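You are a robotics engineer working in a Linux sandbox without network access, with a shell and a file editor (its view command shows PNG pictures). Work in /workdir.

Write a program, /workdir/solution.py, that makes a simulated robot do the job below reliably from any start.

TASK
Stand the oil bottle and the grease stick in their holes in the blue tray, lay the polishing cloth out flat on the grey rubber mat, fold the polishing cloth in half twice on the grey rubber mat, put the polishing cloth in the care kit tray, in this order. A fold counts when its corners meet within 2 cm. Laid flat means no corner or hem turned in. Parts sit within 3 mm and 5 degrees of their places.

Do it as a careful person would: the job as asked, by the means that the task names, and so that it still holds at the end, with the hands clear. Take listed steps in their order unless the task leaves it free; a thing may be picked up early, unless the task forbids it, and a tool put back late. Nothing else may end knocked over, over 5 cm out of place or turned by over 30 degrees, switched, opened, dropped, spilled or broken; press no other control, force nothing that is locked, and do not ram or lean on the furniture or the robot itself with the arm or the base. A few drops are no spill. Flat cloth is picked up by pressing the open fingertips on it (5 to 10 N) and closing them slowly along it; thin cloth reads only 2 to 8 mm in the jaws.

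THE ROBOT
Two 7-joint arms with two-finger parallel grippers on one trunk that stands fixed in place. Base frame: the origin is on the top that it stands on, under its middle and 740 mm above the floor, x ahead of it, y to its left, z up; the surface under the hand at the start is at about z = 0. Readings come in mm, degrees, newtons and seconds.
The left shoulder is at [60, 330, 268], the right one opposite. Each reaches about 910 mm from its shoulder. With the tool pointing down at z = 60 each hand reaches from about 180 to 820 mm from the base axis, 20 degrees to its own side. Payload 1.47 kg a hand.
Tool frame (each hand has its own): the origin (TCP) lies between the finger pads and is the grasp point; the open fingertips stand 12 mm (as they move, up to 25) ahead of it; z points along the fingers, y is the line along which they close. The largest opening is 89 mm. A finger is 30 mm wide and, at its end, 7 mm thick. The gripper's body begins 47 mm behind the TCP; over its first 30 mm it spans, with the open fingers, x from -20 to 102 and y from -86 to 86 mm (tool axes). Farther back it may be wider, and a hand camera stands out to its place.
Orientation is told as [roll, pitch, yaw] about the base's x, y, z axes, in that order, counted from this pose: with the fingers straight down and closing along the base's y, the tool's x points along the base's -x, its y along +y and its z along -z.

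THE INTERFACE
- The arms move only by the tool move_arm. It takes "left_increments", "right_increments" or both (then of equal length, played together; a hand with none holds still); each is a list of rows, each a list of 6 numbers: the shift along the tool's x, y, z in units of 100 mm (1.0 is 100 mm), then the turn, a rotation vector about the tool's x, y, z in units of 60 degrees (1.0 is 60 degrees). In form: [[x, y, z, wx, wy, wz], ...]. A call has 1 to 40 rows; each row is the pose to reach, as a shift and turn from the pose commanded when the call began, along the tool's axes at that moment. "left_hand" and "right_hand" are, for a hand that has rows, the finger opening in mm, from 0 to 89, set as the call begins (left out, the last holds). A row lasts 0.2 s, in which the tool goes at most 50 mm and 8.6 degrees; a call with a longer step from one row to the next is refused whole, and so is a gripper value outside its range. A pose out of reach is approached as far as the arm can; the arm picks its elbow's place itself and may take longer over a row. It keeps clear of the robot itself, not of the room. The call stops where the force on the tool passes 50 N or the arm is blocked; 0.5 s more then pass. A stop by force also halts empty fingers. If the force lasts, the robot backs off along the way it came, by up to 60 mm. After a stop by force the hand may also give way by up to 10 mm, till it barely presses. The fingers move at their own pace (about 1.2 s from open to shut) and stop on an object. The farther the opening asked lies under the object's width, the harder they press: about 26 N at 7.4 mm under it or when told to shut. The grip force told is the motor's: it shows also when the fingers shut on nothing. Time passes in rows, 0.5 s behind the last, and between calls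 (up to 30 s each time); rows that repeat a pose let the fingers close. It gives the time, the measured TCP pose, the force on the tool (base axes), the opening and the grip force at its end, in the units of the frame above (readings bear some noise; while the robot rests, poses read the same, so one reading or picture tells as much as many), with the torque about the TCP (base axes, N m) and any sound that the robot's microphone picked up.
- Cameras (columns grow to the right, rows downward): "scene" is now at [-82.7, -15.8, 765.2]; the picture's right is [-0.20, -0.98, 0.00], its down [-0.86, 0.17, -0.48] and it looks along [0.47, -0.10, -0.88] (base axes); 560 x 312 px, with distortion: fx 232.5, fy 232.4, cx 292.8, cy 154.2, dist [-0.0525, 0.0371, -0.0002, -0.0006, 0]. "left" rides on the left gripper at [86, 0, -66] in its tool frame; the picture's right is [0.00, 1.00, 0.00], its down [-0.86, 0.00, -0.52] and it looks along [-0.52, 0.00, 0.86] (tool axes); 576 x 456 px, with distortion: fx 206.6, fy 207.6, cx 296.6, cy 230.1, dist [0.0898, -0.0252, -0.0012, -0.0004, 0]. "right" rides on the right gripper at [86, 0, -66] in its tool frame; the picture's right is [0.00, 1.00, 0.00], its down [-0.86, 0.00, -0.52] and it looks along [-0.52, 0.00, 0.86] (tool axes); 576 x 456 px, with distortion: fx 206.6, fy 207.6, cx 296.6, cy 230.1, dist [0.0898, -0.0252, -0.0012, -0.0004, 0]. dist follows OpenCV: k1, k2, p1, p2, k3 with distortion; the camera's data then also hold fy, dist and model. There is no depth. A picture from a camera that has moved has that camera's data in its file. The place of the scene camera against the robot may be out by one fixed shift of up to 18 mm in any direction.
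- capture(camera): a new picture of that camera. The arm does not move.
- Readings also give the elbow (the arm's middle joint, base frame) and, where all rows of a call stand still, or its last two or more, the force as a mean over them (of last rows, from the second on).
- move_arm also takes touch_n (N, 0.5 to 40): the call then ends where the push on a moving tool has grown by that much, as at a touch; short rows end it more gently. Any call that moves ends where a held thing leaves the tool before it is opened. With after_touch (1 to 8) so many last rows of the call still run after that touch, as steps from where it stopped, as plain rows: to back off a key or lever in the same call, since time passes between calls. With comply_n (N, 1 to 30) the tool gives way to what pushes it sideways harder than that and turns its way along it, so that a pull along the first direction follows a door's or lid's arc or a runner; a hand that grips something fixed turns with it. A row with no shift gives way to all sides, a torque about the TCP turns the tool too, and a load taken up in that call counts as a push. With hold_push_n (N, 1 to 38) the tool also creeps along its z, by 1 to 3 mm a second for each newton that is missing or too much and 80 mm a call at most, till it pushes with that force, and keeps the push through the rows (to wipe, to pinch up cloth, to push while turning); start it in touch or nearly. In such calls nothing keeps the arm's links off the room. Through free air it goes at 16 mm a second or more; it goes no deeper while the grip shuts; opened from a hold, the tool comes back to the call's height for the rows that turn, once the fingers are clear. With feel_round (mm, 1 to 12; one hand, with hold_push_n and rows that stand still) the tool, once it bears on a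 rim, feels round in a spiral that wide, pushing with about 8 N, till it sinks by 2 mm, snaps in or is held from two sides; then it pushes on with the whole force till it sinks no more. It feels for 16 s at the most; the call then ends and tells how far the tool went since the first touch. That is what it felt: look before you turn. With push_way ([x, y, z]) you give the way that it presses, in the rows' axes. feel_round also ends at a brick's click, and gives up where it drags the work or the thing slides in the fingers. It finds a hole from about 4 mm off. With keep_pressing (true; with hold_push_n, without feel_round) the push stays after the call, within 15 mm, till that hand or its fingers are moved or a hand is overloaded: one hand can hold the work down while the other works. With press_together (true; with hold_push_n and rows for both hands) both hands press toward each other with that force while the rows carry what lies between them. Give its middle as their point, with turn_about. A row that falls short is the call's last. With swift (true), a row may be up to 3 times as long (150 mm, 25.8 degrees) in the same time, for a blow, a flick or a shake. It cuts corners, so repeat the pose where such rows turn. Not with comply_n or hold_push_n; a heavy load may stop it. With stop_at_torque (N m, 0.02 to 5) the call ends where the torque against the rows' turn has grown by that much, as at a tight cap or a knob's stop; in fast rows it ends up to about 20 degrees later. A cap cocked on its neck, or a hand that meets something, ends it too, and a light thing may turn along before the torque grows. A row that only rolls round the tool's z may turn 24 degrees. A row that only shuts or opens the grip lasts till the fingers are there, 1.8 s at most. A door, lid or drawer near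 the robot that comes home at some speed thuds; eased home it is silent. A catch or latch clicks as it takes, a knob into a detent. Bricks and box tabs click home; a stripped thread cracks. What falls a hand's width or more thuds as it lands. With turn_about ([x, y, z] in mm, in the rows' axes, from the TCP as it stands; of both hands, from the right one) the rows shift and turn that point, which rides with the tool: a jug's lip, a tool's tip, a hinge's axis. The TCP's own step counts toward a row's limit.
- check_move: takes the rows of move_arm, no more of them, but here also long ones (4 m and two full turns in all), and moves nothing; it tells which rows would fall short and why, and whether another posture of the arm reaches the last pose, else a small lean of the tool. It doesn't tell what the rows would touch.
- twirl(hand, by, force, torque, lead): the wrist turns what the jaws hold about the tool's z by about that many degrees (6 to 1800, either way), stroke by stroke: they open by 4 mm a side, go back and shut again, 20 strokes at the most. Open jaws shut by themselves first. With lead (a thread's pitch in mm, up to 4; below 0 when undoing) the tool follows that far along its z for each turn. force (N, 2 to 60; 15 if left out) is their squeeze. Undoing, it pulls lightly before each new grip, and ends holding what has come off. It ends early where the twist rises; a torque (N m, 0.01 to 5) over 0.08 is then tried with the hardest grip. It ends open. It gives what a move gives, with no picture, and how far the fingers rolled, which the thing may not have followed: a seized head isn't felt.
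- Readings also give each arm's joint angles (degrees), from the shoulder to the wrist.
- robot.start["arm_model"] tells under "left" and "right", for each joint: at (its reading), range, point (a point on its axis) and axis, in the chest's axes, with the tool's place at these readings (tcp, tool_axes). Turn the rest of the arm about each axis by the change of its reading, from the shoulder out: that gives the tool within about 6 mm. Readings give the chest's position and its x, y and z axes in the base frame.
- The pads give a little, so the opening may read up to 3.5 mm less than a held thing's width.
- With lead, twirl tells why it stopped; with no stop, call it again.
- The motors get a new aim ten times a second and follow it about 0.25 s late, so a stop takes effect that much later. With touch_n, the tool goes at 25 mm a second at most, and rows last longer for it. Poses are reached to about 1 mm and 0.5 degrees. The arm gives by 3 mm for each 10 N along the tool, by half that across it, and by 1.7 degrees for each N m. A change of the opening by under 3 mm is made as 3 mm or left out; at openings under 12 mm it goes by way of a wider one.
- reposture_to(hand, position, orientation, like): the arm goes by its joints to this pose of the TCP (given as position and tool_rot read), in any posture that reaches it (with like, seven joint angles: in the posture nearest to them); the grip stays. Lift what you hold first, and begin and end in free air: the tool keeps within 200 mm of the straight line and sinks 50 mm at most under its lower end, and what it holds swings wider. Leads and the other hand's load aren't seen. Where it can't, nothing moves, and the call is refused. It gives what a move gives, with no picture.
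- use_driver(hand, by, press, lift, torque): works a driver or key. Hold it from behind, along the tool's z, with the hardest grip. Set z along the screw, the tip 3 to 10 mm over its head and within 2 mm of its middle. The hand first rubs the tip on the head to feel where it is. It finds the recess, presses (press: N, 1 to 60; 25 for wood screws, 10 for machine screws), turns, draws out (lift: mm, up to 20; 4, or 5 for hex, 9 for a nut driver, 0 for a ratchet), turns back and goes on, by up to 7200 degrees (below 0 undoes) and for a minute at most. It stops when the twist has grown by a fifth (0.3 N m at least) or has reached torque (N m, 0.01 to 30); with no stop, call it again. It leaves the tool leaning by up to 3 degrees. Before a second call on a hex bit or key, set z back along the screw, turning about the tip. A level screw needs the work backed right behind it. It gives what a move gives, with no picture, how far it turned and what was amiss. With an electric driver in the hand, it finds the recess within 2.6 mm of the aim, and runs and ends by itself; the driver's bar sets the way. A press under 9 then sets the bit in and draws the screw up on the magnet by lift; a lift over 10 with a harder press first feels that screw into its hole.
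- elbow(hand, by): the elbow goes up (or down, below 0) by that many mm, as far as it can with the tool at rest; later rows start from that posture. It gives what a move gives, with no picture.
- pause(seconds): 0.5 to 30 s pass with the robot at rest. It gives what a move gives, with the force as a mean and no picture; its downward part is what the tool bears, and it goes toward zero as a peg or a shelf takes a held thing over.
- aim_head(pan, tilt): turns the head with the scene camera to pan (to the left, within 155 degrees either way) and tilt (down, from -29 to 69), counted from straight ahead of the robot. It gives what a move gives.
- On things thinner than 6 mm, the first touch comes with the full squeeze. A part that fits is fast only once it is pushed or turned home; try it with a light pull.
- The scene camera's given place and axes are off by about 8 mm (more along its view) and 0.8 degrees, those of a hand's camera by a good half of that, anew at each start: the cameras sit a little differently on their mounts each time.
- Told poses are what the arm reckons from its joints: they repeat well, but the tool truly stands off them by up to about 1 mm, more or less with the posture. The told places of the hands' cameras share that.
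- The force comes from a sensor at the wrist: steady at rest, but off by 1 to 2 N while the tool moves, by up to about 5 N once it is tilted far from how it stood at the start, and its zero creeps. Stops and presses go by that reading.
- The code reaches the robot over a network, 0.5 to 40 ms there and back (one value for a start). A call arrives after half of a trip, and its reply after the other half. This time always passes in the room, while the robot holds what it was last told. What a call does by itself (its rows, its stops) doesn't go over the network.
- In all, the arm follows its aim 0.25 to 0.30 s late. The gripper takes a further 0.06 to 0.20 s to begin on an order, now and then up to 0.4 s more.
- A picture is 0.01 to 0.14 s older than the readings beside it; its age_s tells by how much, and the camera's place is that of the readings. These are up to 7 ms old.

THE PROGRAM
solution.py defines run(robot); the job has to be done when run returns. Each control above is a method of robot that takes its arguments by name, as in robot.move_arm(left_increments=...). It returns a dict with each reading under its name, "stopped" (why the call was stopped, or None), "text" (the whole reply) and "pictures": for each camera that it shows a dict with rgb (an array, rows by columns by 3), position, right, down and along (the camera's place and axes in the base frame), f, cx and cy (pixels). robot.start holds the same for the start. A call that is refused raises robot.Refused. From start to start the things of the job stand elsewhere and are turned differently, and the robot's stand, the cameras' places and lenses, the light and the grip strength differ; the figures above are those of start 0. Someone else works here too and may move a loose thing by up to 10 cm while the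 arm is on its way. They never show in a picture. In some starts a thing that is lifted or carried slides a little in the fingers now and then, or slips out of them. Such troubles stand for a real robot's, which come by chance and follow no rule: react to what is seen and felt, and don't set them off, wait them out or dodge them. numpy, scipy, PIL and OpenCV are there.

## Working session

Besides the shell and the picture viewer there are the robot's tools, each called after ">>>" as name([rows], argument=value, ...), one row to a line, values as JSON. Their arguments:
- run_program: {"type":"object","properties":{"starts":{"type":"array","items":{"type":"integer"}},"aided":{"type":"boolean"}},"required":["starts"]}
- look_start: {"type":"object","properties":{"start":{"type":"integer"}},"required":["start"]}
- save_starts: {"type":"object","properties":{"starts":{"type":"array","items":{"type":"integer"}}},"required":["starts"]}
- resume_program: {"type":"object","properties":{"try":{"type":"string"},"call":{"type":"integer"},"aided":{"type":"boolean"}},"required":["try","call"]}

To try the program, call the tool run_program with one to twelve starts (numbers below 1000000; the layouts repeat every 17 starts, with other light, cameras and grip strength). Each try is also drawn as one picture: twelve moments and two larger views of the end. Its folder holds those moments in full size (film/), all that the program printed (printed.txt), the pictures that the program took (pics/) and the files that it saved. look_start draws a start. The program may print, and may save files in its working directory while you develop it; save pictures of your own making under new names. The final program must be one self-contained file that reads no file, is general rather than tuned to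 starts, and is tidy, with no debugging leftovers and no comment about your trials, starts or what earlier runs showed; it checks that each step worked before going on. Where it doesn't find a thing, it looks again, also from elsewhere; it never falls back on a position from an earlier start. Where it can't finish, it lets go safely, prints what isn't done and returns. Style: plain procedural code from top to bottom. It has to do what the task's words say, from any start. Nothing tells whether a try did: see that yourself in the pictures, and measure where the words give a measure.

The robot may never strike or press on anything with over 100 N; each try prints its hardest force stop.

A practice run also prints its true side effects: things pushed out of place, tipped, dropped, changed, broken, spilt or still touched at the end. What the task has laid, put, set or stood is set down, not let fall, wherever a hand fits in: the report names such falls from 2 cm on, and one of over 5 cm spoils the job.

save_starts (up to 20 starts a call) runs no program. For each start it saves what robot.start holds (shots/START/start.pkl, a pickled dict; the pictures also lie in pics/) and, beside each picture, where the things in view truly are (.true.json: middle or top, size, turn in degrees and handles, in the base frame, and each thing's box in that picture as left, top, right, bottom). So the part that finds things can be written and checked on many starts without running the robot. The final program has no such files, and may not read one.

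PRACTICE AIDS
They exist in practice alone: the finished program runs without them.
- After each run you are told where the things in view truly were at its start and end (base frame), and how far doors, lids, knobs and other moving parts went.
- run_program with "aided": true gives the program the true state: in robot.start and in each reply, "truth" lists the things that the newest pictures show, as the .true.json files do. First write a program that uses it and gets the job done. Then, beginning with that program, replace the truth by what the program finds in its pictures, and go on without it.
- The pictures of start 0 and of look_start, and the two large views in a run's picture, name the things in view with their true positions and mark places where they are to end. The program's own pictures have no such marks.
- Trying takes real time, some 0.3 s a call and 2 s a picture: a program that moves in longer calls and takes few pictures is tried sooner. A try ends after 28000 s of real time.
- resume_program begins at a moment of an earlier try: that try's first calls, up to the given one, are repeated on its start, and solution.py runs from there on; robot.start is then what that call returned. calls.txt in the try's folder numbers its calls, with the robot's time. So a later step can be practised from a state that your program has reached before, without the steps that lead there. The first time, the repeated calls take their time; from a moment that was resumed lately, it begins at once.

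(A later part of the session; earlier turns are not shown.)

```bash
cd /workdir; cat src/p4_fold.py src/p5_run.py
```

```text
# ---------------------------------------------------------------- lifting the cloth by a fold line
# The fingers pinch up a ridge at each end of the line. Both halves then hang from it and are trailed down together.

def ridge_pose(grip, gap, z):
    """Fingers astride a fold line, with the outer edges of their tips at its end. A pitch lifts the inner edges."""
    end, inward, pitch, flip = grip
    tilt = leaning(inward, pitch)
    R = tilt @ tool(bearing(inward) + flip)
    return at(end, z + 30 * max(-way(pitch)[1], 0)) + 15 * tilt @ at(inward, 0) - tips_ahead(gap) * R[:, 2], R


def ridge_height(hand, grip, gap):
    return MAT_Z + pose_of(hand)[0][2] - ridge_pose(grip, gap, MAT_Z)[0][2]


def stations_of(middle, turned, end, body, roll, profile):
    """The places and turns of a held fold line's middle, from the pinch to the end of the lay."""
    places = way_along(profile, end, body)
    top = at(middle, places[0][2])
    stations = [(at(middle, MAT_Z), np.eye(3)), (top, np.eye(3))]
    stations += [(top + share * (places[0] - top), turn(share * turned * UP)) for share in (0.33, 0.67)]
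    return stations + [(place, leaning(body, roll) @ turn(turned * UP)) for place in places]


def course_of(pose, stations):
    return [(place + T @ (pose[0] - stations[0][0]), T @ pose[1]) for place, T in stations]


def course_cost(hand, course):
    """How far poses are out of reach, or too near the last joint's ends or what the hand must not touch."""
    tips = [p + TIP * R[:, 2] for p, R in course]
    yaws = [bearing(-R[:, 0]) for _, R in course]
    return 3 * max(overreach(hand, *pose, 20) for pose in course) + max(crowding(hand, tip) for tip in tips) + yaw_cost(hand, tips, yaws)


def arms_crowding(poses):
    """By how much one hand's wrist comes too near the other arm, seen from above."""
    wrists = {hand: (p - 247 * R[:, 2])[:2] for hand, (p, R) in poses.items()}
    arms = {hand: np.linspace(G["shoulder"][hand][:2], wrists[hand], 12) for hand in HANDS}
    return max(190 - min(length(arms[hand] - wrists[OTHER[hand]]).min() for hand in HANDS), 0)


def ridge_grips(ends, pitches, flips, stations=None):
    """The cost and the grips of the best way to pinch a fold line's ends and take it through these stations."""
    grips, courses, total = {}, {}, 0
    for hand, end in ends.items():
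        options = []
        for pitch, flip in itertools.product(pitches, flips):
            grip = (end, unit(ends[OTHER[hand]] - end), pitch, flip)
            pose = ridge_pose(grip, 0, MAT_Z)
            course = course_of(pose, stations) if stations else [pose]
            options.append((course_cost(hand, course) + abs(pitch) + flip / 10, grip, course))
        cost, grips[hand], courses[hand] = min(options, key=lambda option: option[0])
        total += cost
    return total + max(arms_crowding(dict(zip(courses, poses))) for poses in zip(*courses.values())), grips


def plan_fold(lines, layers):
    """The best grips on one of these fold lines, and the stations of a lay that leaves the cloth well on the mat."""
    pitches, flips, rolls = RIDGES[layers]
    choices = [dict(zip(HANDS, ends)) for line in lines for ends in (line, line[::-1])]
    choices = sorted(choices, key=lambda ends: ridge_grips(ends, pitches, flips)[0])[:len(lines)]
    plans = []
    for facing, side, middle in itertools.product(range(-90, 91, 15), (1, -1), grid(G["mat"][0], 60, 60).reshape(-1, 2)):
        body, across = side * way(facing), way(facing + 90)
        margin = -beyond_mat([middle + (a * body + b * across * 2 / layers) * CLOTH / 4 for a in (-1, 1) for b in (-1, 1)]).max()
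        cost = 2 * max(25 - margin, 0) + length(middle - G["mat"][0]) / 20
        if layers == 1:
            cost += min(ridge_grips({hand: middle + a * SIDE[hand] * CLOTH / 4 * body for hand in HANDS}, *RIDGES[2][:2])[0] for a in (-1, 1))
        for ends, roll in itertools.product(choices * int(margin > 4 and cost < 150), rolls):
            centre, facing_now, _ = hem_between(*ends.values())
            stations = stations_of(centre, wrap(facing - facing_now), middle - (CLOTH / 4 - 25) * body, body, roll, FOLD_LAY)
            awkward, grips = ridge_grips(ends, pitches, flips, stations)
            plans.append((cost + awkward + abs(wrap(facing - facing_now)) / 10 - roll / 2, grips, stations, middle, body))
    return min(plans, key=lambda plan: plan[0])[1:]


def hover_over(grips, gap):
    """Bring the hands over their grips from outside, so that they cannot meet on the way."""
    travel({hand: ridge_pose((grip[0] - 40 * grip[1], *grip[1:]), gap, 110) for hand, grip in grips.items()}, grip=gap, exact=False)
    move({hand: [ridge_pose(grip, gap, 42)] for hand, grip in grips.items()}, rest=1)


def hem_ahead(hand, grip, gap):
    """How far inward from a grip the cloth begins, on the worse of the two fingers' sides."""
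    end, inward = grip[:2]
    steps = np.arange(-30, 30, 0.25)
    asides = np.outer((-1, 1), (gap / 2 - 7, gap / 2 + 14))[..., None, None] * way(bearing(inward) + 90)
    yellow = colour(capture(hand), "yellow", at(end + steps[:, None] * inward + asides, MAT_Z + LAYER)) > 0.5
    if yellow[..., 0].any() or not yellow.any(-1).all():
        raise RuntimeError("the cloth is no longer where it was")
    return steps[yellow.argmax(-1)].mean(1).max()


def slid(grip, by, pitch=None):
    end, inward, own_pitch, flip = grip
    return end + by * inward, inward, own_pitch if pitch is None else pitch, flip


def press_down(grips, gap):
    move({hand: [ridge_pose(grip, gap, z) for z in (22, 9)] for hand, grip in grips.items()}, step=15)
    stay(grips, 5, hold_push_n=6)


def shift_pressed(grips, goals, gaps, shares):
    """While the fingers press on the cloth, take them from one set of grips and one gap to another."""
    rows = {}
    for hand, grip in grips.items():
        z, by = ridge_height(hand, grip, gaps[0]), (goals[hand][0] - grip[0]) @ grip[1]
        rows[hand] = [ridge_pose(slid(grip, share * by, grip[2] + share * (goals[hand][2] - grip[2])),
                                 gaps[0] + share * (gaps[1] - gaps[0]), z) for share in shares]
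    play(rows, gaps[1] if gaps[1] != gaps[0] else None, hold_push_n=6)
    return goals


def bare_lower_hem(grips, hand, gap):
    """Draw the upper hem back with flat fingertips, and rock them over onto the hem below.

    Fingers that close on the upper layer alone only drag it over the lower one.
    """
    pitch = grips[hand][2]
    grips = {**grips, hand: slid(grips[hand], hem_ahead(hand, grips[hand], gap) - 12, 0)}
    press_down(grips, gap)
    grips = shift_pressed(grips, {**grips, hand: slid(grips[hand], 15)}, (gap, gap), (0.3, 0.6, 1, 1))
    more = hem_ahead(hand, grips[hand], gap) + 4
    if more > 14:
        raise RuntimeError("the hems do not lie together")
    grips = shift_pressed(grips, {**grips, hand: slid(grips[hand], more)}, (gap, gap), (0.5, 1))
    return shift_pressed(grips, {**grips, hand: slid(grips[hand], 0, pitch)}, (gap, gap), (0.3, 0.6, 1, 1, 1))


def lay_down(poses, stations):
    """Take what the hands hold through a lay's stations, let it go and draw the fingers out."""
    courses = {hand: course_of(pose, stations) for hand, pose in poses.items()}
    move({hand: course[1:5] for hand, course in courses.items()}, step=30, rest=2)
    move({hand: course[5:] for hand, course in courses.items()}, step=25, rest=1)
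    release(poses, 36)
    move({hand: [shifted(hand, -50 * pose_of(hand)[1][:, 2])] for hand in poses})


def lying_as(size):
    """The box round the cloth, and its outline. It has to lie on the mat as a rectangle of this size."""
    _, outline = find_cloth()
    box = box_of(outline)
    wrong = np.sort(sides_of(box)) - np.repeat(size, 2)
    print("@ lying", np.round(wrong), area(outline) / area(box))
    if np.abs(wrong).max() > 18 or area(outline) < 0.88 * area(box):
        G["folds"] = None
        raise RuntimeError("the cloth does not lie as it should")
    return box, outline


def edge_middle(box, outline, direction):
    """The middle of the cloth's side that faces a direction, and the way inward from it."""
    middles = (box + np.roll(box, -1, 0)) / 2
    middle = middles[np.argmax(middles @ direction)]
    inward = unit(box.mean(0) - middle)
    depth, aside = local(outline, middle, bearing(inward)).T
    return middle + np.median(depth[(np.abs(aside) < 35) & (depth < 50)]) * inward, inward


def fold(layers):
    """Fold the cloth in half, from one layer or from two."""
    box, outline = lying_as((CLOTH / layers, CLOTH))
    directions = [unit(box[1] - box[0]), unit(box[2] - box[1])] if layers == 1 else [G["body"]]
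    lines = [[edge_middle(box, outline, a * direction)[0] for a in (1, -1)] for direction in directions]
    grips, stations, middle, body = plan_fold(lines, layers)
    hover_over(grips, RIDGE_GAPS[0])
    if layers == 1:
        grips = {hand: slid(grip, hem_ahead(hand, grip, RIDGE_GAPS[0]) + 7) for hand, grip in grips.items()}
        press_down(grips, RIDGE_GAPS[0])
    else:
        loose = max(HANDS, key=lambda hand: grips[hand][0] @ G["body"])
        grips = bare_lower_hem({**grips, OTHER[loose]: slid(grips[OTHER[loose]], 2)}, loose, RIDGE_GAPS[0])
    G["folds"] = None
    for gaps in itertools.pairwise(RIDGE_GAPS):
        shift_pressed(grips, grips, gaps, (0.5, 1))
    G["holding"].update(dict.fromkeys(HANDS, 1.0))
    check_hold()
    lay_down({hand: ridge_pose(grip, 0, MAT_Z) for hand, grip in grips.items()}, stations)
    G["cloth"], G["body"], G["folds"] = middle, body, layers


# ---------------------------------------------------------------- putting the cloth in the tray

def stow_cloth():
    """Take the folded cloth by the middle of its last fold, and trail it into the bay."""
    find_tray()
    edge, inward = edge_middle(*lying_as((CLOTH / 2, CLOTH / 2)), -G["body"])
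    middle, angle = G["tray"]
    bay = middle + BAY_OFFSET * way(angle)
    plans = []
    for facing, flip, roll in itertools.product(angle + np.arange(0, 360, 90), (90, 270), (0, 10, 20, 30)):
        grip = (edge, inward, bearing(inward) + flip)
        pose = jaws_pose("left", grip, 30, 0, MAT_Z + 4 * LAYER)
        stations = stations_of(edge + 28 * inward, wrap(facing - bearing(inward)), bay - 62 * way(facing), way(facing), roll, BAY_LAY)
        plans.append((course_cost("left", course_of(pose, stations)) + abs(wrap(facing - bearing(inward))) / 10 - roll / 3, grip, pose, stations))
    _, grip, pose, stations = min(plans, key=lambda plan: plan[0])
    travel({"left": jaws_pose("left", grip, 30, 46, 70)}, grip=46, rest=1, exact=False)
    G["folds"] = None
    press_and_slide({"left": grip}, 30, (46, 32, 18, 0), 6, 6 + 4 * LAYER, 4 * LAYER)
    G["holding"]["left"] = 1.0
    check_hold()
    lay_down({"left": pose}, stations)
    G["cloth"] = bay


# ---------------------------------------------------------------- the job

def begin(robot):
    cameras = HANDS + ("scene",)
    G.update({"robot": robot, "reading": robot.start, "holding": {}, "stowed": {}, "tray": None, "hole end": None,
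              "cloth": None, "inward": {}, "folds": None, "creased": np.zeros(2), "dice": np.random.default_rng(0),
              "mount": {c: np.zeros(6) for c in cameras}, "gain": {c: np.ones(3) for c in cameras},
              "shoulder": {h: np.add(robot.start["chest position"], robot.start["arm_model"][h]["point"][1]) for h in HANDS}})


def see_to_cloth():
    """Go on from as many folds as the cloth is known to have."""
    if G["folds"] is None:
        flatten()
    if G["folds"] == 0:
        fold(1, 45)
    if G["folds"] == 1:
        fold(2, 25)
    stow_cloth()


def worked(tries, step, *arguments):
    for _ in range(tries):
        try:
            step(*arguments)
            return True
        except RuntimeError as trouble:
            print("Trouble:", trouble)
            let_go()
    return False


def run(robot):
    begin(robot)
    steps = [("finding the mat", 3, find_mat), *(("standing the %s in its hole" % name, 6, stow_part, name) for name in PARTS),
             ("flattening, folding and stowing the cloth", 8, see_to_cloth)]
    for k, (_, *step) in enumerate(steps):
        if not worked(*step):
            print("Not done:", "; ".join(step[0] for step in steps[k:]))
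            break
    worked(2, travel, {})
```

```bash
cd /workdir; cat src/p3_cloth.py
```

```text
# ---------------------------------------------------------------- pinching and carrying cloth

def fingertips(hand):
    p, R = pose_of(hand)
    return p + TIP * R[:, 2]


def yaw_now(hand):
    return yaw_and_lean(hand, *pose_of(hand))[0]


def tips_ahead(gap):
    return np.interp(gap, (0, 25, 40, 55, 70, 89), (24.6, 25.3, 24.4, 22.1, 18.8, 12.3))


def jaws_pose(hand, grip, depth, gap, z, stack=0):
    """Fingers astride a corner, with their tips at height z and the inner one a depth inside it, whatever the gap.

    The outer finger is held lower by the stack under the inner one, unless it still has the mat's edge to climb.
    """
    corner, inward, yaw = grip
    climbs = ground_height(corner + (depth - gap - 3) * inward) < ground_height(corner + depth * inward)
    tilt = leaning(inward, np.degrees(np.arctan2(-1 if climbs else stack, max(gap, 12) + 7)))
    pitched = (tilt @ tool(yaw) @ turn((0, pitch, 0)) for pitch in sorted(range(-32, 33, 4), key=abs))
    R = min(pitched, key=lambda R: overreach(hand, at(corner + depth / 2 * inward, MAT_Z + TIP), R))
    return at(corner + (depth - max(gap, 3) / 2) * inward, z) - tips_ahead(gap) * R[:, 2], R


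def press_and_slide(grips, depth, gaps, push, above, stack=0):
    """Come down on the cloth, and work the outer finger through these gaps while the inner one keeps its place."""
    move({hand: [jaws_pose(hand, grip, depth, gaps[0], ground_height(grip[0] + depth * grip[1]) + above + rise, stack)
                 for rise in (45, 16, 0)] for hand, grip in grips.items()}, step=25)
    stay(grips, 3 + int(above / 3), hold_push_n=push)
    for before, gap in itertools.pairwise(gaps):
        z = {hand: fingertips(hand)[2] + TIP - tips_ahead(before) for hand in grips}
        play({hand: [jaws_pose(hand, grip, depth, opening, z[hand], stack) for opening in ((before + gap) / 2, gap)]
              for hand, grip in grips.items()}, gap, hold_push_n=push)


def pinch(grips, layers, heaped=False):
    """Take cloth at each hand's (corner, inward, yaw), after a close look at the corner."""
    depth, push = PINCHES[layers]
    gap = depth + 12
    travel({hand: jaws_pose(hand, grip, depth, gap, 90) for hand, grip in grips.items()}, grip=gap, rest=1, exact=False)
    for hand, (corner, inward, yaw) in grips.items():
        picture = capture(hand)
        seen = None if heaped else tip_near(picture, corner, inward, 25)
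        grips[hand] = (corner if seen is None else seen, inward, yaw)
        inside, outside = colour(picture, "yellow", at(grips[hand][0] + np.outer((depth - 8, -25), inward), MAT_Z))
        if inside < 0.5 or outside > 0.5:
            raise RuntimeError("the cloth is no longer where it was")
    press_and_slide(grips, depth, (gap, 38, 25, 14, 0), push, 20 if heaped else 6 + layers * LAYER, layers * LAYER)
    for hand, (_, inward, yaw) in grips.items():
        G["holding"][hand], G["inward"][hand] = 1.0, bearing(inward) - yaw
    check_hold()


def smooth(grips, inside, gaps=(40, 52, 64, 74)):
    """Press the outer finger on the cloth, this far inside its edge, and draw it outward."""
    depth = inside + gaps[0]
    travel({hand: jaws_pose(hand, grip, depth, gaps[0], 58) for hand, grip in grips.items()}, grip=gaps[0], rest=1, exact=False)
    press_and_slide(grips, depth, gaps, 8, 10)
    move({hand: [shifted(hand, 60 * UP)] for hand in grips})


def grip_now(hand, layers):
    """The corner that a hand holds, as it will lie when it is flat again."""
    inward = way(yaw_now(hand) + G["inward"][hand])
    return fingertips(hand)[:2] - (PINCHES[layers][0] - 1.5) * inward, inward, yaw_now(hand)


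def set_free(hands, layers, gaps=(40, 52, 64, 74)):
    """Let the held corners spring open, and smooth them down."""
    grips = {hand: grip_now(hand, layers) for hand in hands}
    release(hands, 45)
    smooth(grips, 24, gaps)


def poses_along(hand, tips, yaws):
    """Poses for the fingertips' way on from where they are; the wrist stops short of its travel's ends."""
    turns = [wrist_turn(hand, p, yaw) for p, yaw in zip([fingertips(hand), *tips], [yaw_now(hand), *yaws])]
    turns = np.clip(np.unwrap(turns, period=360)[1:], 10, 350)
    return [tip_pose(hand, tip, azimuth(hand, tip) + SIDE[hand] * turned) for tip, turned in zip(tips, turns)]


def way_along(profile, origin, body):
    return [at(origin + s * body, MAT_Z + z) for s, z in profile]


def hem_between(left, right):
    """A line between the hands: its middle, the bearing that it faces and its width."""
    return (left + right) / 2, wrap(bearing(left - right) - 90), length((left - right)[:2])


def hem_ends(hand, middles, facings, width):
    return [middle + at(SIDE[hand] * width / 2 * way(facing + 90), 0) for middle, facing in zip(middles, facings)]


def hem_cost(middles, facing, width):
    """How awkward it is to carry a hem through these places; the arms must not come to cross."""
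    ends = {hand: hem_ends(hand, middles, [facing] * len(middles), width) for hand in HANDS}
    cost = (facing / 15) ** 2 + 3 * max(abs(facing) - 60, 0)
    for hand in HANDS:
        strains = [strain(hand, tip) for tip in ends[hand]]
        cost += max(strains) + strains[-1] + 2 * max(10 - beyond_tray(ends[hand]).min(), 0)
    return cost


def carry_hem(middles, facing=None, width=None, step=30, **options):
    """Carry what both hands hold through these places. It turns and widens on the way to the first."""
    start, facing_now, width_now = hem_between(*map(fingertips, HANDS))
    turned = 0 if facing is None else wrap(facing - facing_now)
    shares = np.linspace(0, 1, int(abs(turned) / 15) + 2)[1:]
    middles = [start + share * (middles[0] - start) for share in shares] + list(middles[1:])
    turns = turned * np.r_[shares, np.ones(len(middles) - len(shares))]
    ends = {hand: hem_ends(hand, middles, facing_now + turns, width or width_now) for hand in HANDS}
    return move({hand: poses_along(hand, ends[hand], yaw_now(hand) + turns) for hand in HANDS}, step=step, **options)


def plan_hem(ends, slant, middles, facing):
    """The cost and the grips of taking a hem by its corners and carrying it through these places.

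    The cloth's body lies to the left of the way from the first end to the second.
    """
    body = way(bearing(ends[1] - ends[0]) + 90)
    corners = dict(zip(HANDS, sorted(ends, key=lambda end: -end[1])))
    middle, facing_now, width = hem_between(*corners.values())
    width -= 80 * way(slant)[1]
    cost = hem_cost([at(middle + 30 * body, MAT_Z)], facing_now, width) + abs(facing - facing_now) / 10
    grips = {}
    for hand, corner in corners.items():
        outward = SIDE[hand] * way(facing_now + 90)
        inward, yaw = way(slant) @ [body, -outward], bearing(way(slant) @ [-outward, -body])
        tips = [at(corner + 30 * inward, MAT_Z), *hem_ends(hand, middles, [facing] * len(middles), width)]
        yaws = yaw + np.r_[0, np.full(len(middles), facing - facing_now)]
        # The cameras go on the outside where they can; between hands that are close they have no room.
        costs = [yaw_cost(hand, tips, yaws), yaw_cost(hand, tips, yaws + 180) + 20 + 5 * max(250 - width, 0)]
        grips[hand] = (corner, inward, yaw + 180 * np.argmin(costs))
        pitch = np.degrees(length(jaws_pose(hand, grips[hand], 42, 54, MAT_Z)[1][:2, 2]))
        cost += min(costs) + strain(hand, tips[0]) + 4 * pitch
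    return cost + hem_cost(middles, facing, width), grips


def side_of(ends):
    """Whether the cloth's body lies ahead of this hem (1) or behind it (-1)."""
    return 1 if ends[0][1] > ends[1][1] else -1


def lift_hem(body, height, slack):
    """Peel the cloth off the table, rising toward its body so as not to drag it."""
    middle, _, width = hem_between(*map(fingertips, HANDS))
    carry_hem(way_along([(10, 30), (50, 130), (110, height)], middle[:2], body), width=width - slack, step=40)


def stretch(side=None):
    """Draw the hands apart, in front of the robot, until the cloth between them is taut. Gives their distance.

    With the side that the cloth's body lies on, each hand first turns to suit a corner of a hem.
    """
    middle = at(np.mean([G["shoulder"][hand] for hand in HANDS], 0)[:2] + (340, 0), 340)
    carry_hem([middle], 0, rest=2)
    if side:
        move({hand: poses_along(hand, [fingertips(hand)], [bearing((side, -SIDE[hand])) - G["inward"][hand]]) for hand in HANDS})
    if not carry_hem([middle], 0, 470, step=5, touch_n=3):
        raise RuntimeError("the cloth did not come taut")
    check_hold()
    return hem_between(*map(fingertips, HANDS))[2] - 8


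# ---------------------------------------------------------------- laying the cloth out flat

def off_table(points):
    spots = at(points, 0)
    table = colour(G["survey"], "green", spots) + colour(G["survey"], "yellow", spots) > 0.5
    return np.where(table | (beyond_mat(points) < 0), 0, 60) + np.maximum(70 - beyond_tray(points), 0)


def pinch_edge(picture, outline):
    """Take the cloth by its edge, best a hand's width along a hem from a flat corner. Gives the hand that has it."""
    inward, unlikely = inward_of(outline, 20), np.full(len(outline), 40.0)
    for tip, sign, run in itertools.product(tips_of(picture, outline), (1, -1), range(80, 130)):
        k = (tip["index"] + sign * run) % len(outline)
        unlikely[k] = min(unlikely[k], tip["fault"] + 3 * max(run - length(outline[k] - tip["place"]), 0) + abs(run - 105) / 5)
    unlikely += np.abs(bends(outline)) / 5 + G["dice"].uniform(0, 6, len(outline))

    def grip(hand, k, slant):
        closing = way(bearing(inward[k]) + slant)
        return outline[k], closing, best_yaw(hand, [at(outline[k], 0)], [bearing(closing) + 90])

    def cost(choice):
        hand, k, _ = choice
        tip = at(outline[k] + 30 * inward[k], MAT_Z)
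        return (unlikely[k] + 1.5 * strain(hand, tip) + yaw_cost(hand, [tip], [grip(*choice)[2]])
                + off_table(outline[[k]] - 15 * inward[k])[0] / 2 - 4 * SIDE[hand])
    choice = min(itertools.product(HANDS, range(0, len(outline), 10), (-28, 28)), key=cost)
    pinch({choice[0]: grip(*choice)}, 1, heaped=True)
    return choice[0]


def drag_out(hand):
    """Let the cloth hang from one hand and trail it out, so that a corner comes to lie at its far end."""
    def cost(choice):
        end, body = choice[0], way(SIDE[hand] * choice[1])
        tails = end + np.outer((0, 250, 350, 450), body)
        return (sum(strain(hand, tip) for tip in way_along(DRAG[::3], end, body)) + off_table(tails).sum()
                + sum(strain(OTHER[hand], at(tail, MAT_Z)) for tail in tails[1:])
                + abs(choice[1] + 90) / 5 + length(tails[2] - G["mat"][0]) / 20)
    end, angle = min(itertools.product(grid(G["mat"][0], 240, 40).reshape(-1, 2), range(-135, -44, 15)), key=cost)
    body = way(SIDE[hand] * angle)
    tips = [at(fingertips(hand), 300)] + way_along(DRAG, end, body)
    move({hand: [tip_pose(hand, tips[0], yaw_now(hand))]
          + [tip_pose(hand, tip, azimuth(hand, tip) + SIDE[hand] * 150) for tip in tips[1:]]}, step=35)
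    return end + 300 * body


def pinch_tip(hand, near, score):
    """Look at the cloth about a place, and take the tip that scores best."""
    picture, outline = look_at_cloth(hand, near, 240)
    tips = [] if outline is None else tips_of(picture, outline)
    if not tips:
        raise RuntimeError("no corner of the cloth was seen")
    best = max(tips, key=lambda tip: score(tip["place"]) - min(tip["fault"], 30))
    corner, inward = best["place"], best["inward"]
    pinch({hand: (corner, inward, best_yaw(hand, [at(corner, 0)], [bearing(inward) + 90]))}, 1)
    return inward


def trail_out(width):
    """Lay what hangs between the hands toward the robot, with its lowest tip on the mat."""
    def cost(choice):
        end, facing = choice
        lowest = end + np.outer((200, 310), way(facing))
        return (hem_cost(way_along(TRAIL[::3], end, way(facing)), facing, width)
                + off_table(lowest).sum() + np.clip(beyond_mat(lowest) + 40, 0, 60).sum() / 3
                + sum(strain(hand, at(lowest[1], MAT_Z)) for hand in HANDS))
    end, facing = min(itertools.product(grid(G["mat"][0], 240, 40).reshape(-1, 2), range(-60, 61, 20)), key=cost)
    carry_hem(way_along(TRAIL, end, way(facing)), facing, width)
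    return end, way(facing)


def plan_lay(side):
    """The cost, way and facing of the best lay on the mat, with the body ahead of the hem (1) or behind it (-1)."""
    middle, angle = G["mat"]
    plans = []
    for facing, shift, lay in itertools.product(wrap(angle + np.arange(0, 360, 90)), (-25, 0, 25), LAYS):
        end = middle + shift * way(angle) - side * (CLOTH / 2 - 25) * way(facing)
        middles = way_along(lay, end, side * way(facing))
        plans.append((hem_cost(middles[::3], facing, 290) + abs(shift) / 6 - lay[0][0] / 4, middles, facing))
    return min(plans, key=lambda plan: plan[0])


def lay_flat(side, width):
    _, middles, facing = plan_lay(side)
    carry_hem(middles[:1], facing, width, rest=3)
    carry_hem(middles[1:], facing, width)
    G["cloth"], G["creased"] = G["mat"][0], middles[-1][:2]
    set_free(HANDS, 1)


def shake_out(picture, outline):
    """From any heap, get to two neighbouring corners: what hangs lowest is a corner."""
    older = pinch_edge(picture, outline)
    G["cloth"] = None
    tail = drag_out(older)
    pinch_tip(OTHER[older], tail, lambda tip: length(tip - fingertips(older)[:2]))
    lift_hem(np.zeros(2), 320, 30)
    width = stretch()
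    for _ in range(3):
        end, body = trail_out(width)
        kept = fingertips(OTHER[older])[:2]
        release([older], 50)
        inward = pinch_tip(older, end + 170 * body, lambda tip: (tip - end) @ body - max(270 - length(tip - kept), 0))
        facing = hem_between(*map(fingertips, HANDS))[1]
        side = np.sign(inward @ way(facing))
        lift_hem(side * way(facing), 320, 30)
        width = stretch(side)
        if 245 < width < 320:
            break
        older = OTHER[older]
    lay_flat(side, width)


def plan_relay(picture, outline):
    """The grips and the side of the best hem that lies whole and flat, or None."""
    plans = []
    for a, b in itertools.permutations(tips_of(picture, outline), 2):
        ends = np.array([a["place"], b["place"]])
        edge = np.roll(outline, -a["index"], 0)[:(b["index"] - a["index"]) % len(outline)]
        crooked = np.abs(local(edge, ends[0], bearing(ends[1] - ends[0]))[:, 1]).max()
        short = abs(length(ends[1] - ends[0]) - CLOTH)
        if short < 35 and crooked < 25 and max(a["fault"], b["fault"]) < 22:
            side = side_of(ends)
            _, middles, facing = plan_lay(side)
            cost, grips = plan_hem(ends, 45, middles[::3], facing)
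            plans.append((cost / 4 + short + crooked + a["fault"] + b["fault"], grips, side))
    return min(plans, key=lambda plan: plan[0])[1:] if plans else None


def corners_of(picture, outline):
    """The four tips at the corners of the cloth's box, or None."""
    tips = tips_of(picture, outline)
    found = [min(tips, key=lambda tip: length(tip["place"] - corner), default=None) for corner in box_of(outline)]
    whole = tips and all(length(tip["place"] - corner) < 40 for tip, corner in zip(found, box_of(outline)))
    return found if whole else None


def sides_of(corners):
    return length(np.roll(corners, -1, 0) - corners)


def flat_report(picture, outline):
    tips = corners_of(picture, outline)
    if tips is None:
        return None
    corners = np.array([tip["place"] for tip in tips])
    return area(outline) / CLOTH ** 2, sides_of(corners), np.array([tip["fault"] for tip in tips]), beyond_mat(outline).max()


def lies_flat(picture, outline):
    report = flat_report(picture, outline)
    return report is not None and report[0] > 0.96 and report[1].min() > 315 and report[2].max() < 12 and report[3] < 0


def smooth_corners(tips):
    """Smooth out the corners that are a little bent."""
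    for tip in tips:
        hand, spot = nearer_hand(tip["place"]), at(tip["place"], MAT_Z)
        if tip["fault"] > 10 and strain(hand, spot) < 25:
            smooth({hand: (tip["place"], tip["inward"], best_yaw(hand, [spot], [bearing(tip["inward"]) + 90]))}, 24)


def lay_again(grips, side):
    pinch(grips, 1)
    lift_hem(side * way(hem_between(*map(fingertips, HANDS))[1]), 320, 5)
    lay_flat(side, stretch())


def flatten():
    picture, outline = find_cloth()
    for _ in range(8):
        if area(outline) > 0.9 * CLOTH ** 2 and not lies_flat(picture, outline):
            smooth_corners(corners_of(picture, outline) or [])
            picture, outline = find_cloth()
        if lies_flat(picture, outline):
            G["folds"] = 0
            return
        plan = area(outline) > 0.6 * CLOTH ** 2 and plan_relay(picture, outline)
        if plan:
            lay_again(*plan)
        else:
            shake_out(picture, outline)
        picture, outline = find_cloth()
    raise RuntimeError("the cloth would not lie flat")
```

```bash
cd /workdir; cat src/p1_sight.py
```

```text
# ---------------------------------------------------------------- pictures

def camera_frame(picture, mount):
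    axes = picture["told_axes"]
    return picture["told_place"] + axes @ mount[:3], axes @ turn(mount[3:])


def prepared(shot, camera):
    """A picture with its camera's mount and colour cast corrected."""
    picture = dict(shot, camera=camera, told_place=np.array(shot["position"], float),
                   told_axes=np.c_[shot["right"], shot["down"], shot["along"]])
    picture["place"], picture["axes"] = camera_frame(picture, G["mount"][camera])
    picture["rgb"] = shot["rgb"].astype(np.float32) * G["gain"][camera].astype(np.float32)
    k1, k2, _, _, k3 = shot["dist"]
    r2 = np.arange(1, 6, 0.05)
    picture["widest"] = r2[np.argmax(np.r_[1 + 3 * k1 * r2 + 5 * k2 * r2 ** 2 + 7 * k3 * r2 ** 3, 0][1:] < 0.2)]
    return picture


def capture(camera):
    return prepared(G["robot"].capture(camera=camera)["pictures"][camera], camera)


def project(picture, points):
    x, y, z = np.moveaxis((points - picture["place"]) @ picture["axes"], -1, 0)
    x, y = x / np.maximum(z, 1e-3), y / np.maximum(z, 1e-3)
    k1, k2, p1, p2, k3 = picture["dist"]
    seen = x * x + y * y < picture["widest"]
    r2 = np.minimum(x * x + y * y, picture["widest"])
    radial = 1 + r2 * (k1 + r2 * (k2 + r2 * k3))
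    column = picture["f"] * (x * radial + 2 * p1 * x * y + p2 * (r2 + 2 * x * x)) + picture["cx"]
    row = picture["fy"] * (y * radial + p1 * (r2 + 2 * y * y) + 2 * p2 * x * y) + picture["cy"]
    return np.where(seen, [row, column], -1e4)


def ramp(value, low, high):
    return np.clip((value - low) / (high - low), 0, 1)


def layer(picture, name):
    """How much each pixel has of a colour, 0 to 1, or its plain brightness."""
    if name not in picture:
        r, g, b = np.moveaxis(cv2.GaussianBlur(picture["rgb"], (0, 0), 0.6), -1, 0)
        total = r + g + b + 30
        plain = ramp((np.maximum(np.maximum(r, g), b) - np.minimum(np.minimum(r, g), b)) / total, 0.11, 0.07)
        picture.update(
            seen=np.ones_like(r), light=(r + g + b) / 3, redness=r,
            green=ramp((g - r) / total, 0.07, 0.12) * ramp((b - g) / total, 0.06, 0.03),
            grey=plain * ramp(g, 65, 85) * ramp(g, 215, 185),
            white=plain * ramp(g, 80, 120),
            black=ramp(g - r, 22, 12) * ramp(b - r, 25, 15) * ramp(np.maximum(r, g), 115, 85),
            red=ramp((r - g) / total, 0.12, 0.34),
            yellow=ramp((g - b) / total, 0.06, 0.19) * ramp((r - g) / total, 0.24, 0.17) * ramp(r - g, -12, 2),
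            blue=ramp((b - r) / total, 0.25, 0.33) * ramp((g - r) / total, 0.10, 0.15) * ramp(b - g, 5, 20),
            sky=ramp((b - g) / total, 0.02, 0.06) * ramp(b, 55, 90)
            * ramp((b - r) / total, 0.06, 0.10) * ramp((b - r) / total, 0.33, 0.26))
    return picture[name]


def colour(picture, name, points):
    return map_coordinates(layer(picture, name), project(picture, points), order=1)


def grid(middle, half, cell):
    steps = np.arange(-half, half + cell / 2, cell)
    return np.stack(np.meshgrid(middle[0] + steps, middle[1] + steps, indexing="ij"), -1)


def look_down(hand, target, height, turned=None):
    """Take a picture with the hand's camera from above a place."""
    if turned is None:
        now = yaw_and_lean(hand, *pose_of(hand))[0]
        turned = np.clip(wrist_turn(hand, target, now), 30, 330)
        turned = min(turned + np.arange(-180, 181, 30), key=lambda t: abs(t - turned) / 30 + 99 * (not 30 <= t <= 330)
                     + view_cost(hand, target, height, azimuth(hand, target) + SIDE[hand] * t))
    yaw = azimuth(hand, target) + SIDE[hand] * turned
    travel({hand: tip_pose(hand, view_tip(target, height, yaw), yaw)}, grip=89, exact=False)
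    return capture(hand)


def view_tip(target, height, yaw):
    return at(target[:2] + (70 - 0.4 * height) * way(yaw), height)


def view_cost(hand, target, height, yaw):
    tip = view_tip(target, height, yaw)
    crowding = sum(max(260 - length(tip[:2] - 50 * way(yaw) - pose_of(h)[0][:2]), 0) for h in G["holding"])
    return strain(hand, tip) / 3 + yaw_cost(hand, [tip], [yaw]) + crowding / 5


def survey():
    travel({})
    G["survey"] = capture("scene")
    return G["survey"]


def search_pictures(hands, first=None):
    """Pictures for a search: where the thing was last, from the head, then from all over the table."""
    if first is not None:
        yield look_down(min(hands, key=lambda hand: strain(hand, at(first, 280))), first, 280)
    yield survey()
    for angle, hand in itertools.product((-10, -45, 30), hands):
        yield look_down(hand, G["shoulder"][hand][:2] + 400 * way(SIDE[hand] * angle), 300)
    yield look_down("left", G["shoulder"]["left"][:2] + 620 * way(-5), 280)


def best_rectangle(picture, middle, half, z, size, bands, cell, angles):
    """The rectangle that best shows each colour in its band, which is counted outward from the edge."""
    ground = grid(middle, half, cell)
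    maps = [colour(picture, name, at(ground, z)).astype(np.float32) for name, _, _ in bands]
    stamp = grid((0, 0), cell * np.ceil((length(size) / 2 + 30) / cell), cell)
    best = (-1, None, None)
    for angle in angles:
        outside = (np.abs(local(stamp, (0, 0), angle)) - np.divide(size, 2)).max(-1)
        score = 0
        for image, (_, inner, outer) in zip(maps, bands):
            band = ramp(outside, inner - cell / 2, inner + cell / 2) * ramp(outside, outer + cell / 2, outer - cell / 2)
            score += cv2.filter2D(image, -1, np.float32(band / band.sum()), borderType=cv2.BORDER_CONSTANT)
        if score.max() / len(bands) > best[0]:
            best = (score.max() / len(bands), ground.reshape(-1, 2)[score.argmax()], float(angle))
    return best


# ---------------------------------------------------------------- the mat, and the cameras' mounts

def rough_mat(picture, middle, half):
    bands = [("grey", -400, -6), ("grey", -22, -6), ("green", 4, 16)]
    return best_rectangle(picture, middle, half, MAT_Z, MAT_SIZE, bands, 5, range(0, 180, 2))


def mat_edges(picture, middle, angle):
    """Sight lines, in camera axes, to points on the mat's edges, and the side each belongs to."""
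    across = np.arange(-18, 18.1, 0.25)
    points, sides = [], []
    for side in range(4):
        out, along = way(angle + 90 * side), way(angle + 90 * side + 90)
        for s in np.linspace(-0.46, 0.46, 40) * MAT_SIZE[1 - side % 2]:
            line = at(middle + s * along + np.outer(MAT_SIZE[side % 2] / 2 + across, out), MAT_Z)
            pixels = project(picture, line).T
            pixel = np.clip(36 / max(length(pixels[-1] - pixels[0]), 1e-3) / 0.25, 2, 14)
            slope = gaussian_filter1d(colour(picture, "redness", line), 0.7 * pixel, order=1)
            k = int(np.argmin(slope))
            inside, outside = k - int(3 * pixel), k + int(3 * pixel)
            if inside < 0 or outside >= len(line) or colour(picture, "seen", line).min() < 1:
                continue
            if colour(picture, "grey", line[[inside]]) > 0.8 and colour(picture, "green", line[[outside]]) > 0.8:
                points.append(line[k])
                sides.append(side)
    return unit((np.reshape(points, (-1, 3)) - picture["place"]) @ picture["axes"]), np.array(sides, int)


def fit_mat(pictures, middle, angle):
    """Fit the mat's place and the cameras' mounts together to the edges in several pictures."""
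    cameras = sorted({picture["camera"] for picture in pictures})

    def mount(x, camera):
        return x[3 + 6 * cameras.index(camera):][:6]

    def misses(x):
        out = [mount(x, camera) / np.repeat([25, 1.5] if camera == "scene" else [6, 0.7], 3) for camera in cameras]
        for picture, (rays, sides) in zip(pictures, edges):
            place, axes = camera_frame(picture, mount(x, picture["camera"]))
            rays = rays @ axes.T
            distance = (MAT_Z - place[2]) / rays[:, 2]
            hit = place[:2] + distance[:, None] * rays[:, :2]
            off = ((hit - x[:2]) * way(x[2] + 90 * sides).T).sum(1) - np.take(MAT_SIZE, sides % 2) / 2
            out.append(off * -rays[:, 2] * picture["f"] / distance / 0.5)
        return np.concatenate(out)

    x = np.r_[middle, angle, np.concatenate([G["mount"][camera] for camera in cameras])]
    for _ in range(3):
        for picture in pictures:
            picture["place"], picture["axes"] = camera_frame(picture, mount(x, picture["camera"]))
        edges = [mat_edges(picture, x[:2], x[2]) for picture in pictures]
        x = least_squares(misses, x, loss="soft_l1").x
    if sum(len(sides) for _, sides in edges) < 50 * len(cameras) or np.median(np.abs(misses(x))) > 1:
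        raise RuntimeError("the mat's edges were not seen well")
    G["mount"].update({camera: mount(x, camera) for camera in cameras})
    G["mat"] = (x[:2], x[2])


def balance(picture, middle):
    """Take the mat's grey as the camera's measure of colour."""
    spots = at(grid(middle, 150, 15).reshape(-1, 2), MAT_Z)
    pixels = project(picture, spots[colour(picture, "grey", spots) > 0.8]).round().astype(int)
    if pixels.shape[1] > 20:
        G["gain"][picture["camera"]] *= np.array([130, 135, 140]) / np.median(picture["rgb"][tuple(pixels)], 0)


def find_mat():
    for first in search_pictures(HANDS):
        score, first_middle, angle = rough_mat(first, (400, 100), 650)
        if score > 0.62:
            break
    else:
        raise RuntimeError("the mat was not found")
    pictures, middle = [], first_middle
    for hand in ("right", "left"):
        pictures.append(look_down(hand, middle, 310, 130))
        _, middle, angle = rough_mat(pictures[-1], middle, 330)
        balance(pictures[-1], middle)
        corners = [middle + a * 150 * way(angle) + b * 130 * way(angle + 90) for a in (-1, 1) for b in (-1, 1)]
        corners.sort(key=lambda corner: abs(length(corner - G["shoulder"][hand][:2]) - 460))
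        pictures += [look_down(hand, corners[0], 210, 40), look_down(hand, corners[1], 130, 220)]
    if first["camera"] == "scene":
        balance(first, first_middle)
        G["mount"]["scene"][:3] += first["told_axes"].T @ at(middle - first_middle, 0)
        pictures.append(first)
    fit_mat(pictures, middle, angle)


# ---------------------------------------------------------------- the tray

def fit_hole(picture, near, radius, reach):
    """The best round rim of this radius near a place, dark inside: its contrast and its middle."""
    spokes = way(np.arange(0, 360, 7.5)).T
    for half, cell in ((reach, 1.5), (1.5, 0.25)):
        middles = grid(near, half, cell).reshape(-1, 1, 2)
        inner, outer = (colour(picture, "light", at(middles + r * spokes, STRIP_Z)) for r in (radius - 1.2, radius + 2))
        contrast = np.sqrt(np.clip((outer - inner) / (outer + 5), 0, 0.6)).mean(1)
        contrast *= colour(picture, "black", at(middles + (radius + 3) * spokes, STRIP_Z)).mean(1) > 0.6
        near = middles[contrast.argmax(), 0]
    return contrast.max(), near


def fit_tray(picture, near):
    """The tray's middle and the direction from its hole strip to its bay, or None."""
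    bands = [("blue", -5, 0), ("green", 4, 14)]
    _, middle, angle = best_rectangle(picture, near, 330, TRAY_Z, TRAY_SIZE, bands, 4, range(0, 180, 3))
    score, middle, angle = best_rectangle(picture, middle, 210, TRAY_Z, TRAY_SIZE, bands, 1.5, angle + np.arange(-3, 3.1))
    strip = grid((0, 0), 20, 5).reshape(-1, 2) * (1, 5)
    ends = [at(middle - (STRIP_OFFSET + strip[:, :1]) * way(a) + strip[:, 1:] * way(a + 90), STRIP_Z)
            for a in (angle + 90, angle - 90)]
    dark = [colour(picture, "black", end).mean() for end in ends]
    return (middle, angle + (90, -90)[np.argmax(dark)]) if score > 0.5 and max(dark) > 0.25 else None


def tell_holes(picture, middle, angle):
    """Which end of the strip has which part's hole, told by their sizes, or None."""
    def contrasts(ends):
        return [fit_hole(picture, middle - STRIP_OFFSET * way(angle) + end * HOLE_OFFSET * way(angle + 90),
                         part["hole"], 9)[0] for end, part in zip(ends, PARTS.values())]
    ends = max(((1, -1), (-1, 1)), key=lambda ends: sum(contrasts(ends)))
    return dict(zip(PARTS, ends)) if min(contrasts(ends)) > 0.3 else None


def find_tray():
    bands = [("blue", -400, -5), ("green", 8, 25)]
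    for picture in search_pictures(["left"], G["tray"] and G["tray"][0]):
        score, near, _ = best_rectangle(picture, G["shoulder"]["left"][:2] + (250, 0), 620, TRAY_Z / 2, TRAY_SIZE,
                                        bands, 6, range(0, 180, 6))
        if score > 0.45:
            if picture["camera"] == "scene" or length(picture["place"][:2] - near) > 200:
                picture = look_down("left", near, 280)
            tray = fit_tray(picture, near)
            G["hole end"] = G["hole end"] or tray and tell_holes(picture, *tray)
            if tray and G["hole end"]:
                G["tray"], G["tray picture"] = tray, picture
                G["stowed"] = {name: hole_of(name) for name in G["stowed"]}
                return
    raise RuntimeError("the tray was not found")


def hole_of(name):
    middle, angle = G["tray"]
    return middle - STRIP_OFFSET * way(angle) + G["hole end"][name] * HOLE_OFFSET * way(angle + 90)


# ---------------------------------------------------------------- finding the bottle and the stick

def ground_height(points):
    height = np.where(beyond_mat(points) < 0, MAT_Z, 0.0)
    if G["tray"]:
        on_strip = local(points, *G["tray"])[..., 0] < -STRIP_OFFSET + 30
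        height = np.where(beyond_tray(points) < 0, np.where(on_strip, STRIP_Z, TRAY_FLOOR), height)
    return height


def part_match(picture, part, foot, axis, lowest=0):
    """Draw the part over the picture: how well its colours agree, and how much table shows round it."""
    across = unit(np.cross(axis, (0.1, 0.2, 1.0)))
    spokes = way(np.arange(0, 360, 15)).T @ [across, np.cross(axis, across)]
    level = (picture["place"] - foot) @ axis
    rings = sorted((ring for ring in part["outline"] if ring[2] > lowest), key=lambda ring: -abs(ring[0] + ring[2] - 2 * level))
    hulls = project(picture, np.array([np.r_[foot + max(z0, lowest) * axis + r0 * spokes, foot + z1 * axis + r1 * spokes]
                                       for z0, r0, z1, r1, _ in rings])).transpose(1, 2, 0)
    low, high = np.floor(hulls.min((0, 1))).astype(int), np.ceil(hulls.max((0, 1))).astype(int)
    margin = 3 + (high - low).min() // 4
    if (low < -margin).any() or (high >= np.add(picture["rgb"].shape[:2], margin)).any() or (high - low).max() > 330:
        return 0, 0
    low, high = np.maximum(low - margin, 0), np.minimum(high + margin, picture["rgb"].shape[:2])
    box = np.s_[low[0]:high[0], low[1]:high[1]]
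    drawing = np.zeros((*(3 * (high - low)), 3), np.uint8)
    for hull, ring in zip(hulls, rings):
        corners = np.int32(((hull - low)[:, ::-1] * 3 + 1) * 16)
        cv2.fillConvexPoly(drawing, cv2.convexHull(corners), [255 * (c == ring[4]) for c in part["colours"]], shift=4)
    drawing = cv2.GaussianBlur(cv2.resize(drawing, tuple((high - low)[::-1]), interpolation=cv2.INTER_AREA) / 255, (0, 0), 0.7)
    whole = drawing.sum(-1)
    around = (1 - whole) / (1 - whole).sum()
    agreement = []
    for k, name in enumerate(part["colours"]):
        drawn, shown = drawing[..., k], layer(picture, name)[box]
        if name in ("white", "black"):
            # These two count outside the drawing only where the ground has little of them.
            shown = shown * np.maximum(np.minimum(2 * whole, 1), 1 - 4 * (shown * around).sum())
        slack = 0.02 * whole.sum() + 4
        agreement.append((2 * (drawn * shown).sum() + slack) / ((drawn ** 2).sum() + (shown ** 2).sum() + slack))
    table = np.maximum(layer(picture, "green")[box], layer(picture, "grey")[box])
    return np.prod(agreement) ** (1 / len(agreement)), (table * around).sum()


def part_pose(part, x):
    """A foot and an axis: of a part standing at x, y, or lying there toward a third number's bearing."""
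    if len(x) == 2:
        return at(x, ground_height(x)), UP
    axis = at(way(x[2]), 0)
    return at(x[:2], ground_height(x[:2]) + part["width"] / 2) - part["key height"] * axis, axis


def climb(quality, x):
    """The best quality near a first guess, and where it is."""
    simplex = np.vstack([x, x + np.diag([3, 3, 8][:len(x)])])
    result = minimize(lambda x: -quality(x), x, method="Nelder-Mead",
                      options=dict(initial_simplex=simplex, xatol=0.1, fatol=0.01))
    return -result.fun, result.x


def fit_upright(picture, name, foot, lowest=0):
    """An upright part whose foot is at a known height: its quality of match and its place."""
    return climb(lambda x: part_match(picture, PARTS[name], at(x, foot[2]), UP, lowest)[0], foot[:2])


def sightings(picture, name, near=(400, 50), reach=700):
    """What may be the part, standing or lying, best first: each its quality of match, foot and axis."""
    part = PARTS[name]
    spots = grid(near, reach, 3)
    reachable = (spots[..., 0] > 30) & (np.minimum(*(length(spots - G["shoulder"][hand][:2]) for hand in HANDS)) < 820)
    found = []
    for lying in (False, True):
        height = part["width"] / 2 if lying else part["key height"]
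        mask = reachable & (colour(picture, part["colours"][0], at(spots, ground_height(spots) + height)) > 0.5)
        _, _, stats, middles = cv2.connectedComponentsWithStats(np.uint8(mask))
        for middle in middles[(stats[:, 4] > 8) & (stats[:, 4] < 700)]:
            spot = spots[0, 0] + 3 * middle[::-1]
            tries = [np.r_[spot, angle] for angle in range(0, 360, 20)] if lying else [spot]
            x = max(tries, key=lambda x: part_match(picture, part, *part_pose(part, x))[0])
            agreement, table = part_match(picture, part, *part_pose(part, x))
            if agreement > 0.3 and table > 0.3:
                quality, x = climb(lambda x: part_match(picture, part, *part_pose(part, x))[0] - 0.03 * lying, x)
                found.append((quality, *part_pose(part, x)))
    return sorted(found, key=lambda sighting: -sighting[0]) + [(0, None, None)]


def nearer_hand(place):
    return min(HANDS, key=lambda hand: strain(hand, at(place, 100)) + length(place[:2] - G["shoulder"][hand][:2]) / 10)


def find_part(name):
    """A part's foot and axis. What is not seen plainly gets a closer look."""
    looked_at = []
    for picture in search_pictures(("right", "left")):
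        for quality, foot, axis in sightings(picture, name)[:3]:
            if 0.45 < quality < 0.88 and all(length(foot - place) > 60 for place in looked_at):
                looked_at.append(foot)
                hand = nearer_hand(foot)
                aside = foot[:2] + 100 * way(azimuth(hand, foot) - SIDE[hand] * 30)
                quality, foot, axis = sightings(look_down(hand, aside, 190, 150), name, foot[:2], 130)[0]
            if quality >= 0.86:
                return foot, axis
    raise RuntimeError("the %s was not found" % name)


# ---------------------------------------------------------------- the cloth's outline

def cloth_outline(picture, near, half, z=MAT_Z + 1, cell=1.0):
    """The edge of the largest yellow patch, anticlockwise, with a point to each mm."""
    ground = grid(near, half, cell)
    yellow = cv2.GaussianBlur(colour(picture, "yellow", at(ground, z)), (0, 0), 0.8) > 0.5
    contours = cv2.findContours(np.uint8(yellow), cv2.RETR_EXTERNAL, cv2.CHAIN_APPROX_NONE)[0]
    contour = max(contours, key=cv2.contourArea, default=None)
    if contour is None or cv2.contourArea(contour) * cell ** 2 < 4000:
        return None
    points = ground[0, 0] + cell * contour[:, 0, ::-1]
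    points = gaussian_filter1d(points[::1 if area(points) > 0 else -1], 1.5, axis=0, mode="wrap")
    run = np.r_[0, np.cumsum(length(np.roll(points, -1, 0) - points))]
    return np.stack([np.interp(np.arange(0, run[-1]), run, np.r_[x, x[0]]) for x in points.T], 1)


def area(outline):
    x, y = outline.T
    return (x @ np.roll(y, -1) - y @ np.roll(x, -1)) / 2


def box_of(outline):
    """The corners, anticlockwise, of the smallest rectangle round an outline."""
    box = cv2.boxPoints(cv2.minAreaRect(np.float32(outline))).astype(float)
    return box[::1 if area(box) > 0 else -1]


def inward_of(outline, reach=12):
    along = unit(np.roll(outline, -reach, 0) - np.roll(outline, reach, 0))
    return along[:, ::-1] * (-1, 1)


def bends(outline):
    """How sharply the outline turns at each point; above zero at a tip."""
    before, after = outline - np.roll(outline, 30, 0), np.roll(outline, -30, 0) - outline
    return gaussian_filter1d(wrap(bearing(after.T) - bearing(before.T)), 2, mode="wrap")


def tips_of(picture, outline):
    """The outline's tips that are in plain view, in order. A tip's fault is how unlike a flat corner it looks."""
    outside = at(outline - 7 * inward_of(outline, 4), MAT_Z)
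    free = sum(colour(picture, name, outside) for name in ("green", "grey"))
    bend = bends(outline)
    tips = []
    for k in np.flatnonzero((bend > 35) & (bend == maximum_filter1d(bend, 41, mode="wrap"))):
        runs = [(k + sign * np.arange(10, 60)) % len(outline) for sign in (1, -1)]
        if min(free[run].mean() for run in runs) > 0.5:
            (a, along_a), (b, along_b) = lines = [line_through(outline[run]) for run in runs]
            meeting = a + np.linalg.lstsq(np.c_[along_a, -along_b], b - a, rcond=None)[0][0] * along_a
            blunt = length(meeting - outline[k])
            wavy = max(np.abs(local(outline[run], p, bearing(along))[:, 1]).max() for run, (p, along) in zip(runs, lines))
            tips.append({"index": k, "place": meeting if blunt < 15 else outline[k], "inward": unit(along_a + along_b),
                         "fault": blunt + 2 * wavy + 20 * abs(along_a @ along_b)})
    return tips


def line_through(points):
    along = np.linalg.svd(points - points.mean(0), full_matrices=False)[2][0]
    return points.mean(0), along * np.sign(along @ (points[-1] - points[0]))


def tip_near(picture, guess, inward, reach):
    """The cloth's tip nearest to a guess that points much the same way, or None."""
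    outline = cloth_outline(picture, guess, reach + 110)
    tips = [] if outline is None else tips_of(picture, outline)
    places = [tip["place"] for tip in tips if length(tip["place"] - guess) < reach and tip["inward"] @ inward > 0.4]
    return min(places, key=lambda place: length(place - guess), default=None)


def farthest(points, direction):
    """The point of a patch or an outline that lies farthest in a direction."""
    reach = points @ direction
    tip = points[reach > reach.max() - 3].mean(0)
    return tip + (reach.max() + 1 - tip @ direction) * direction


def look_at_cloth(hand, near, height=320):
    picture = look_down(hand, near, height)
    return picture, cloth_outline(picture, near, 420)


def find_cloth():
    """A picture from above the cloth's middle, and its outline there."""
    rough = (cloth_outline(picture, (380, 50), 650, 10, 3) for picture in search_pictures(HANDS))
    for near in itertools.chain([G["cloth"]], (None if o is None else box_of(o).mean(0) for o in rough)):
        for _ in range(0 if near is None else 3):
            picture, outline = look_at_cloth(nearer_hand(near), near)
            if outline is None:
                break
            G["cloth"] = box_of(outline).mean(0)
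            if length(G["cloth"] - near) < 40:
                return picture, outline
            near = G["cloth"]
    raise RuntimeError("the cloth was not found")
```

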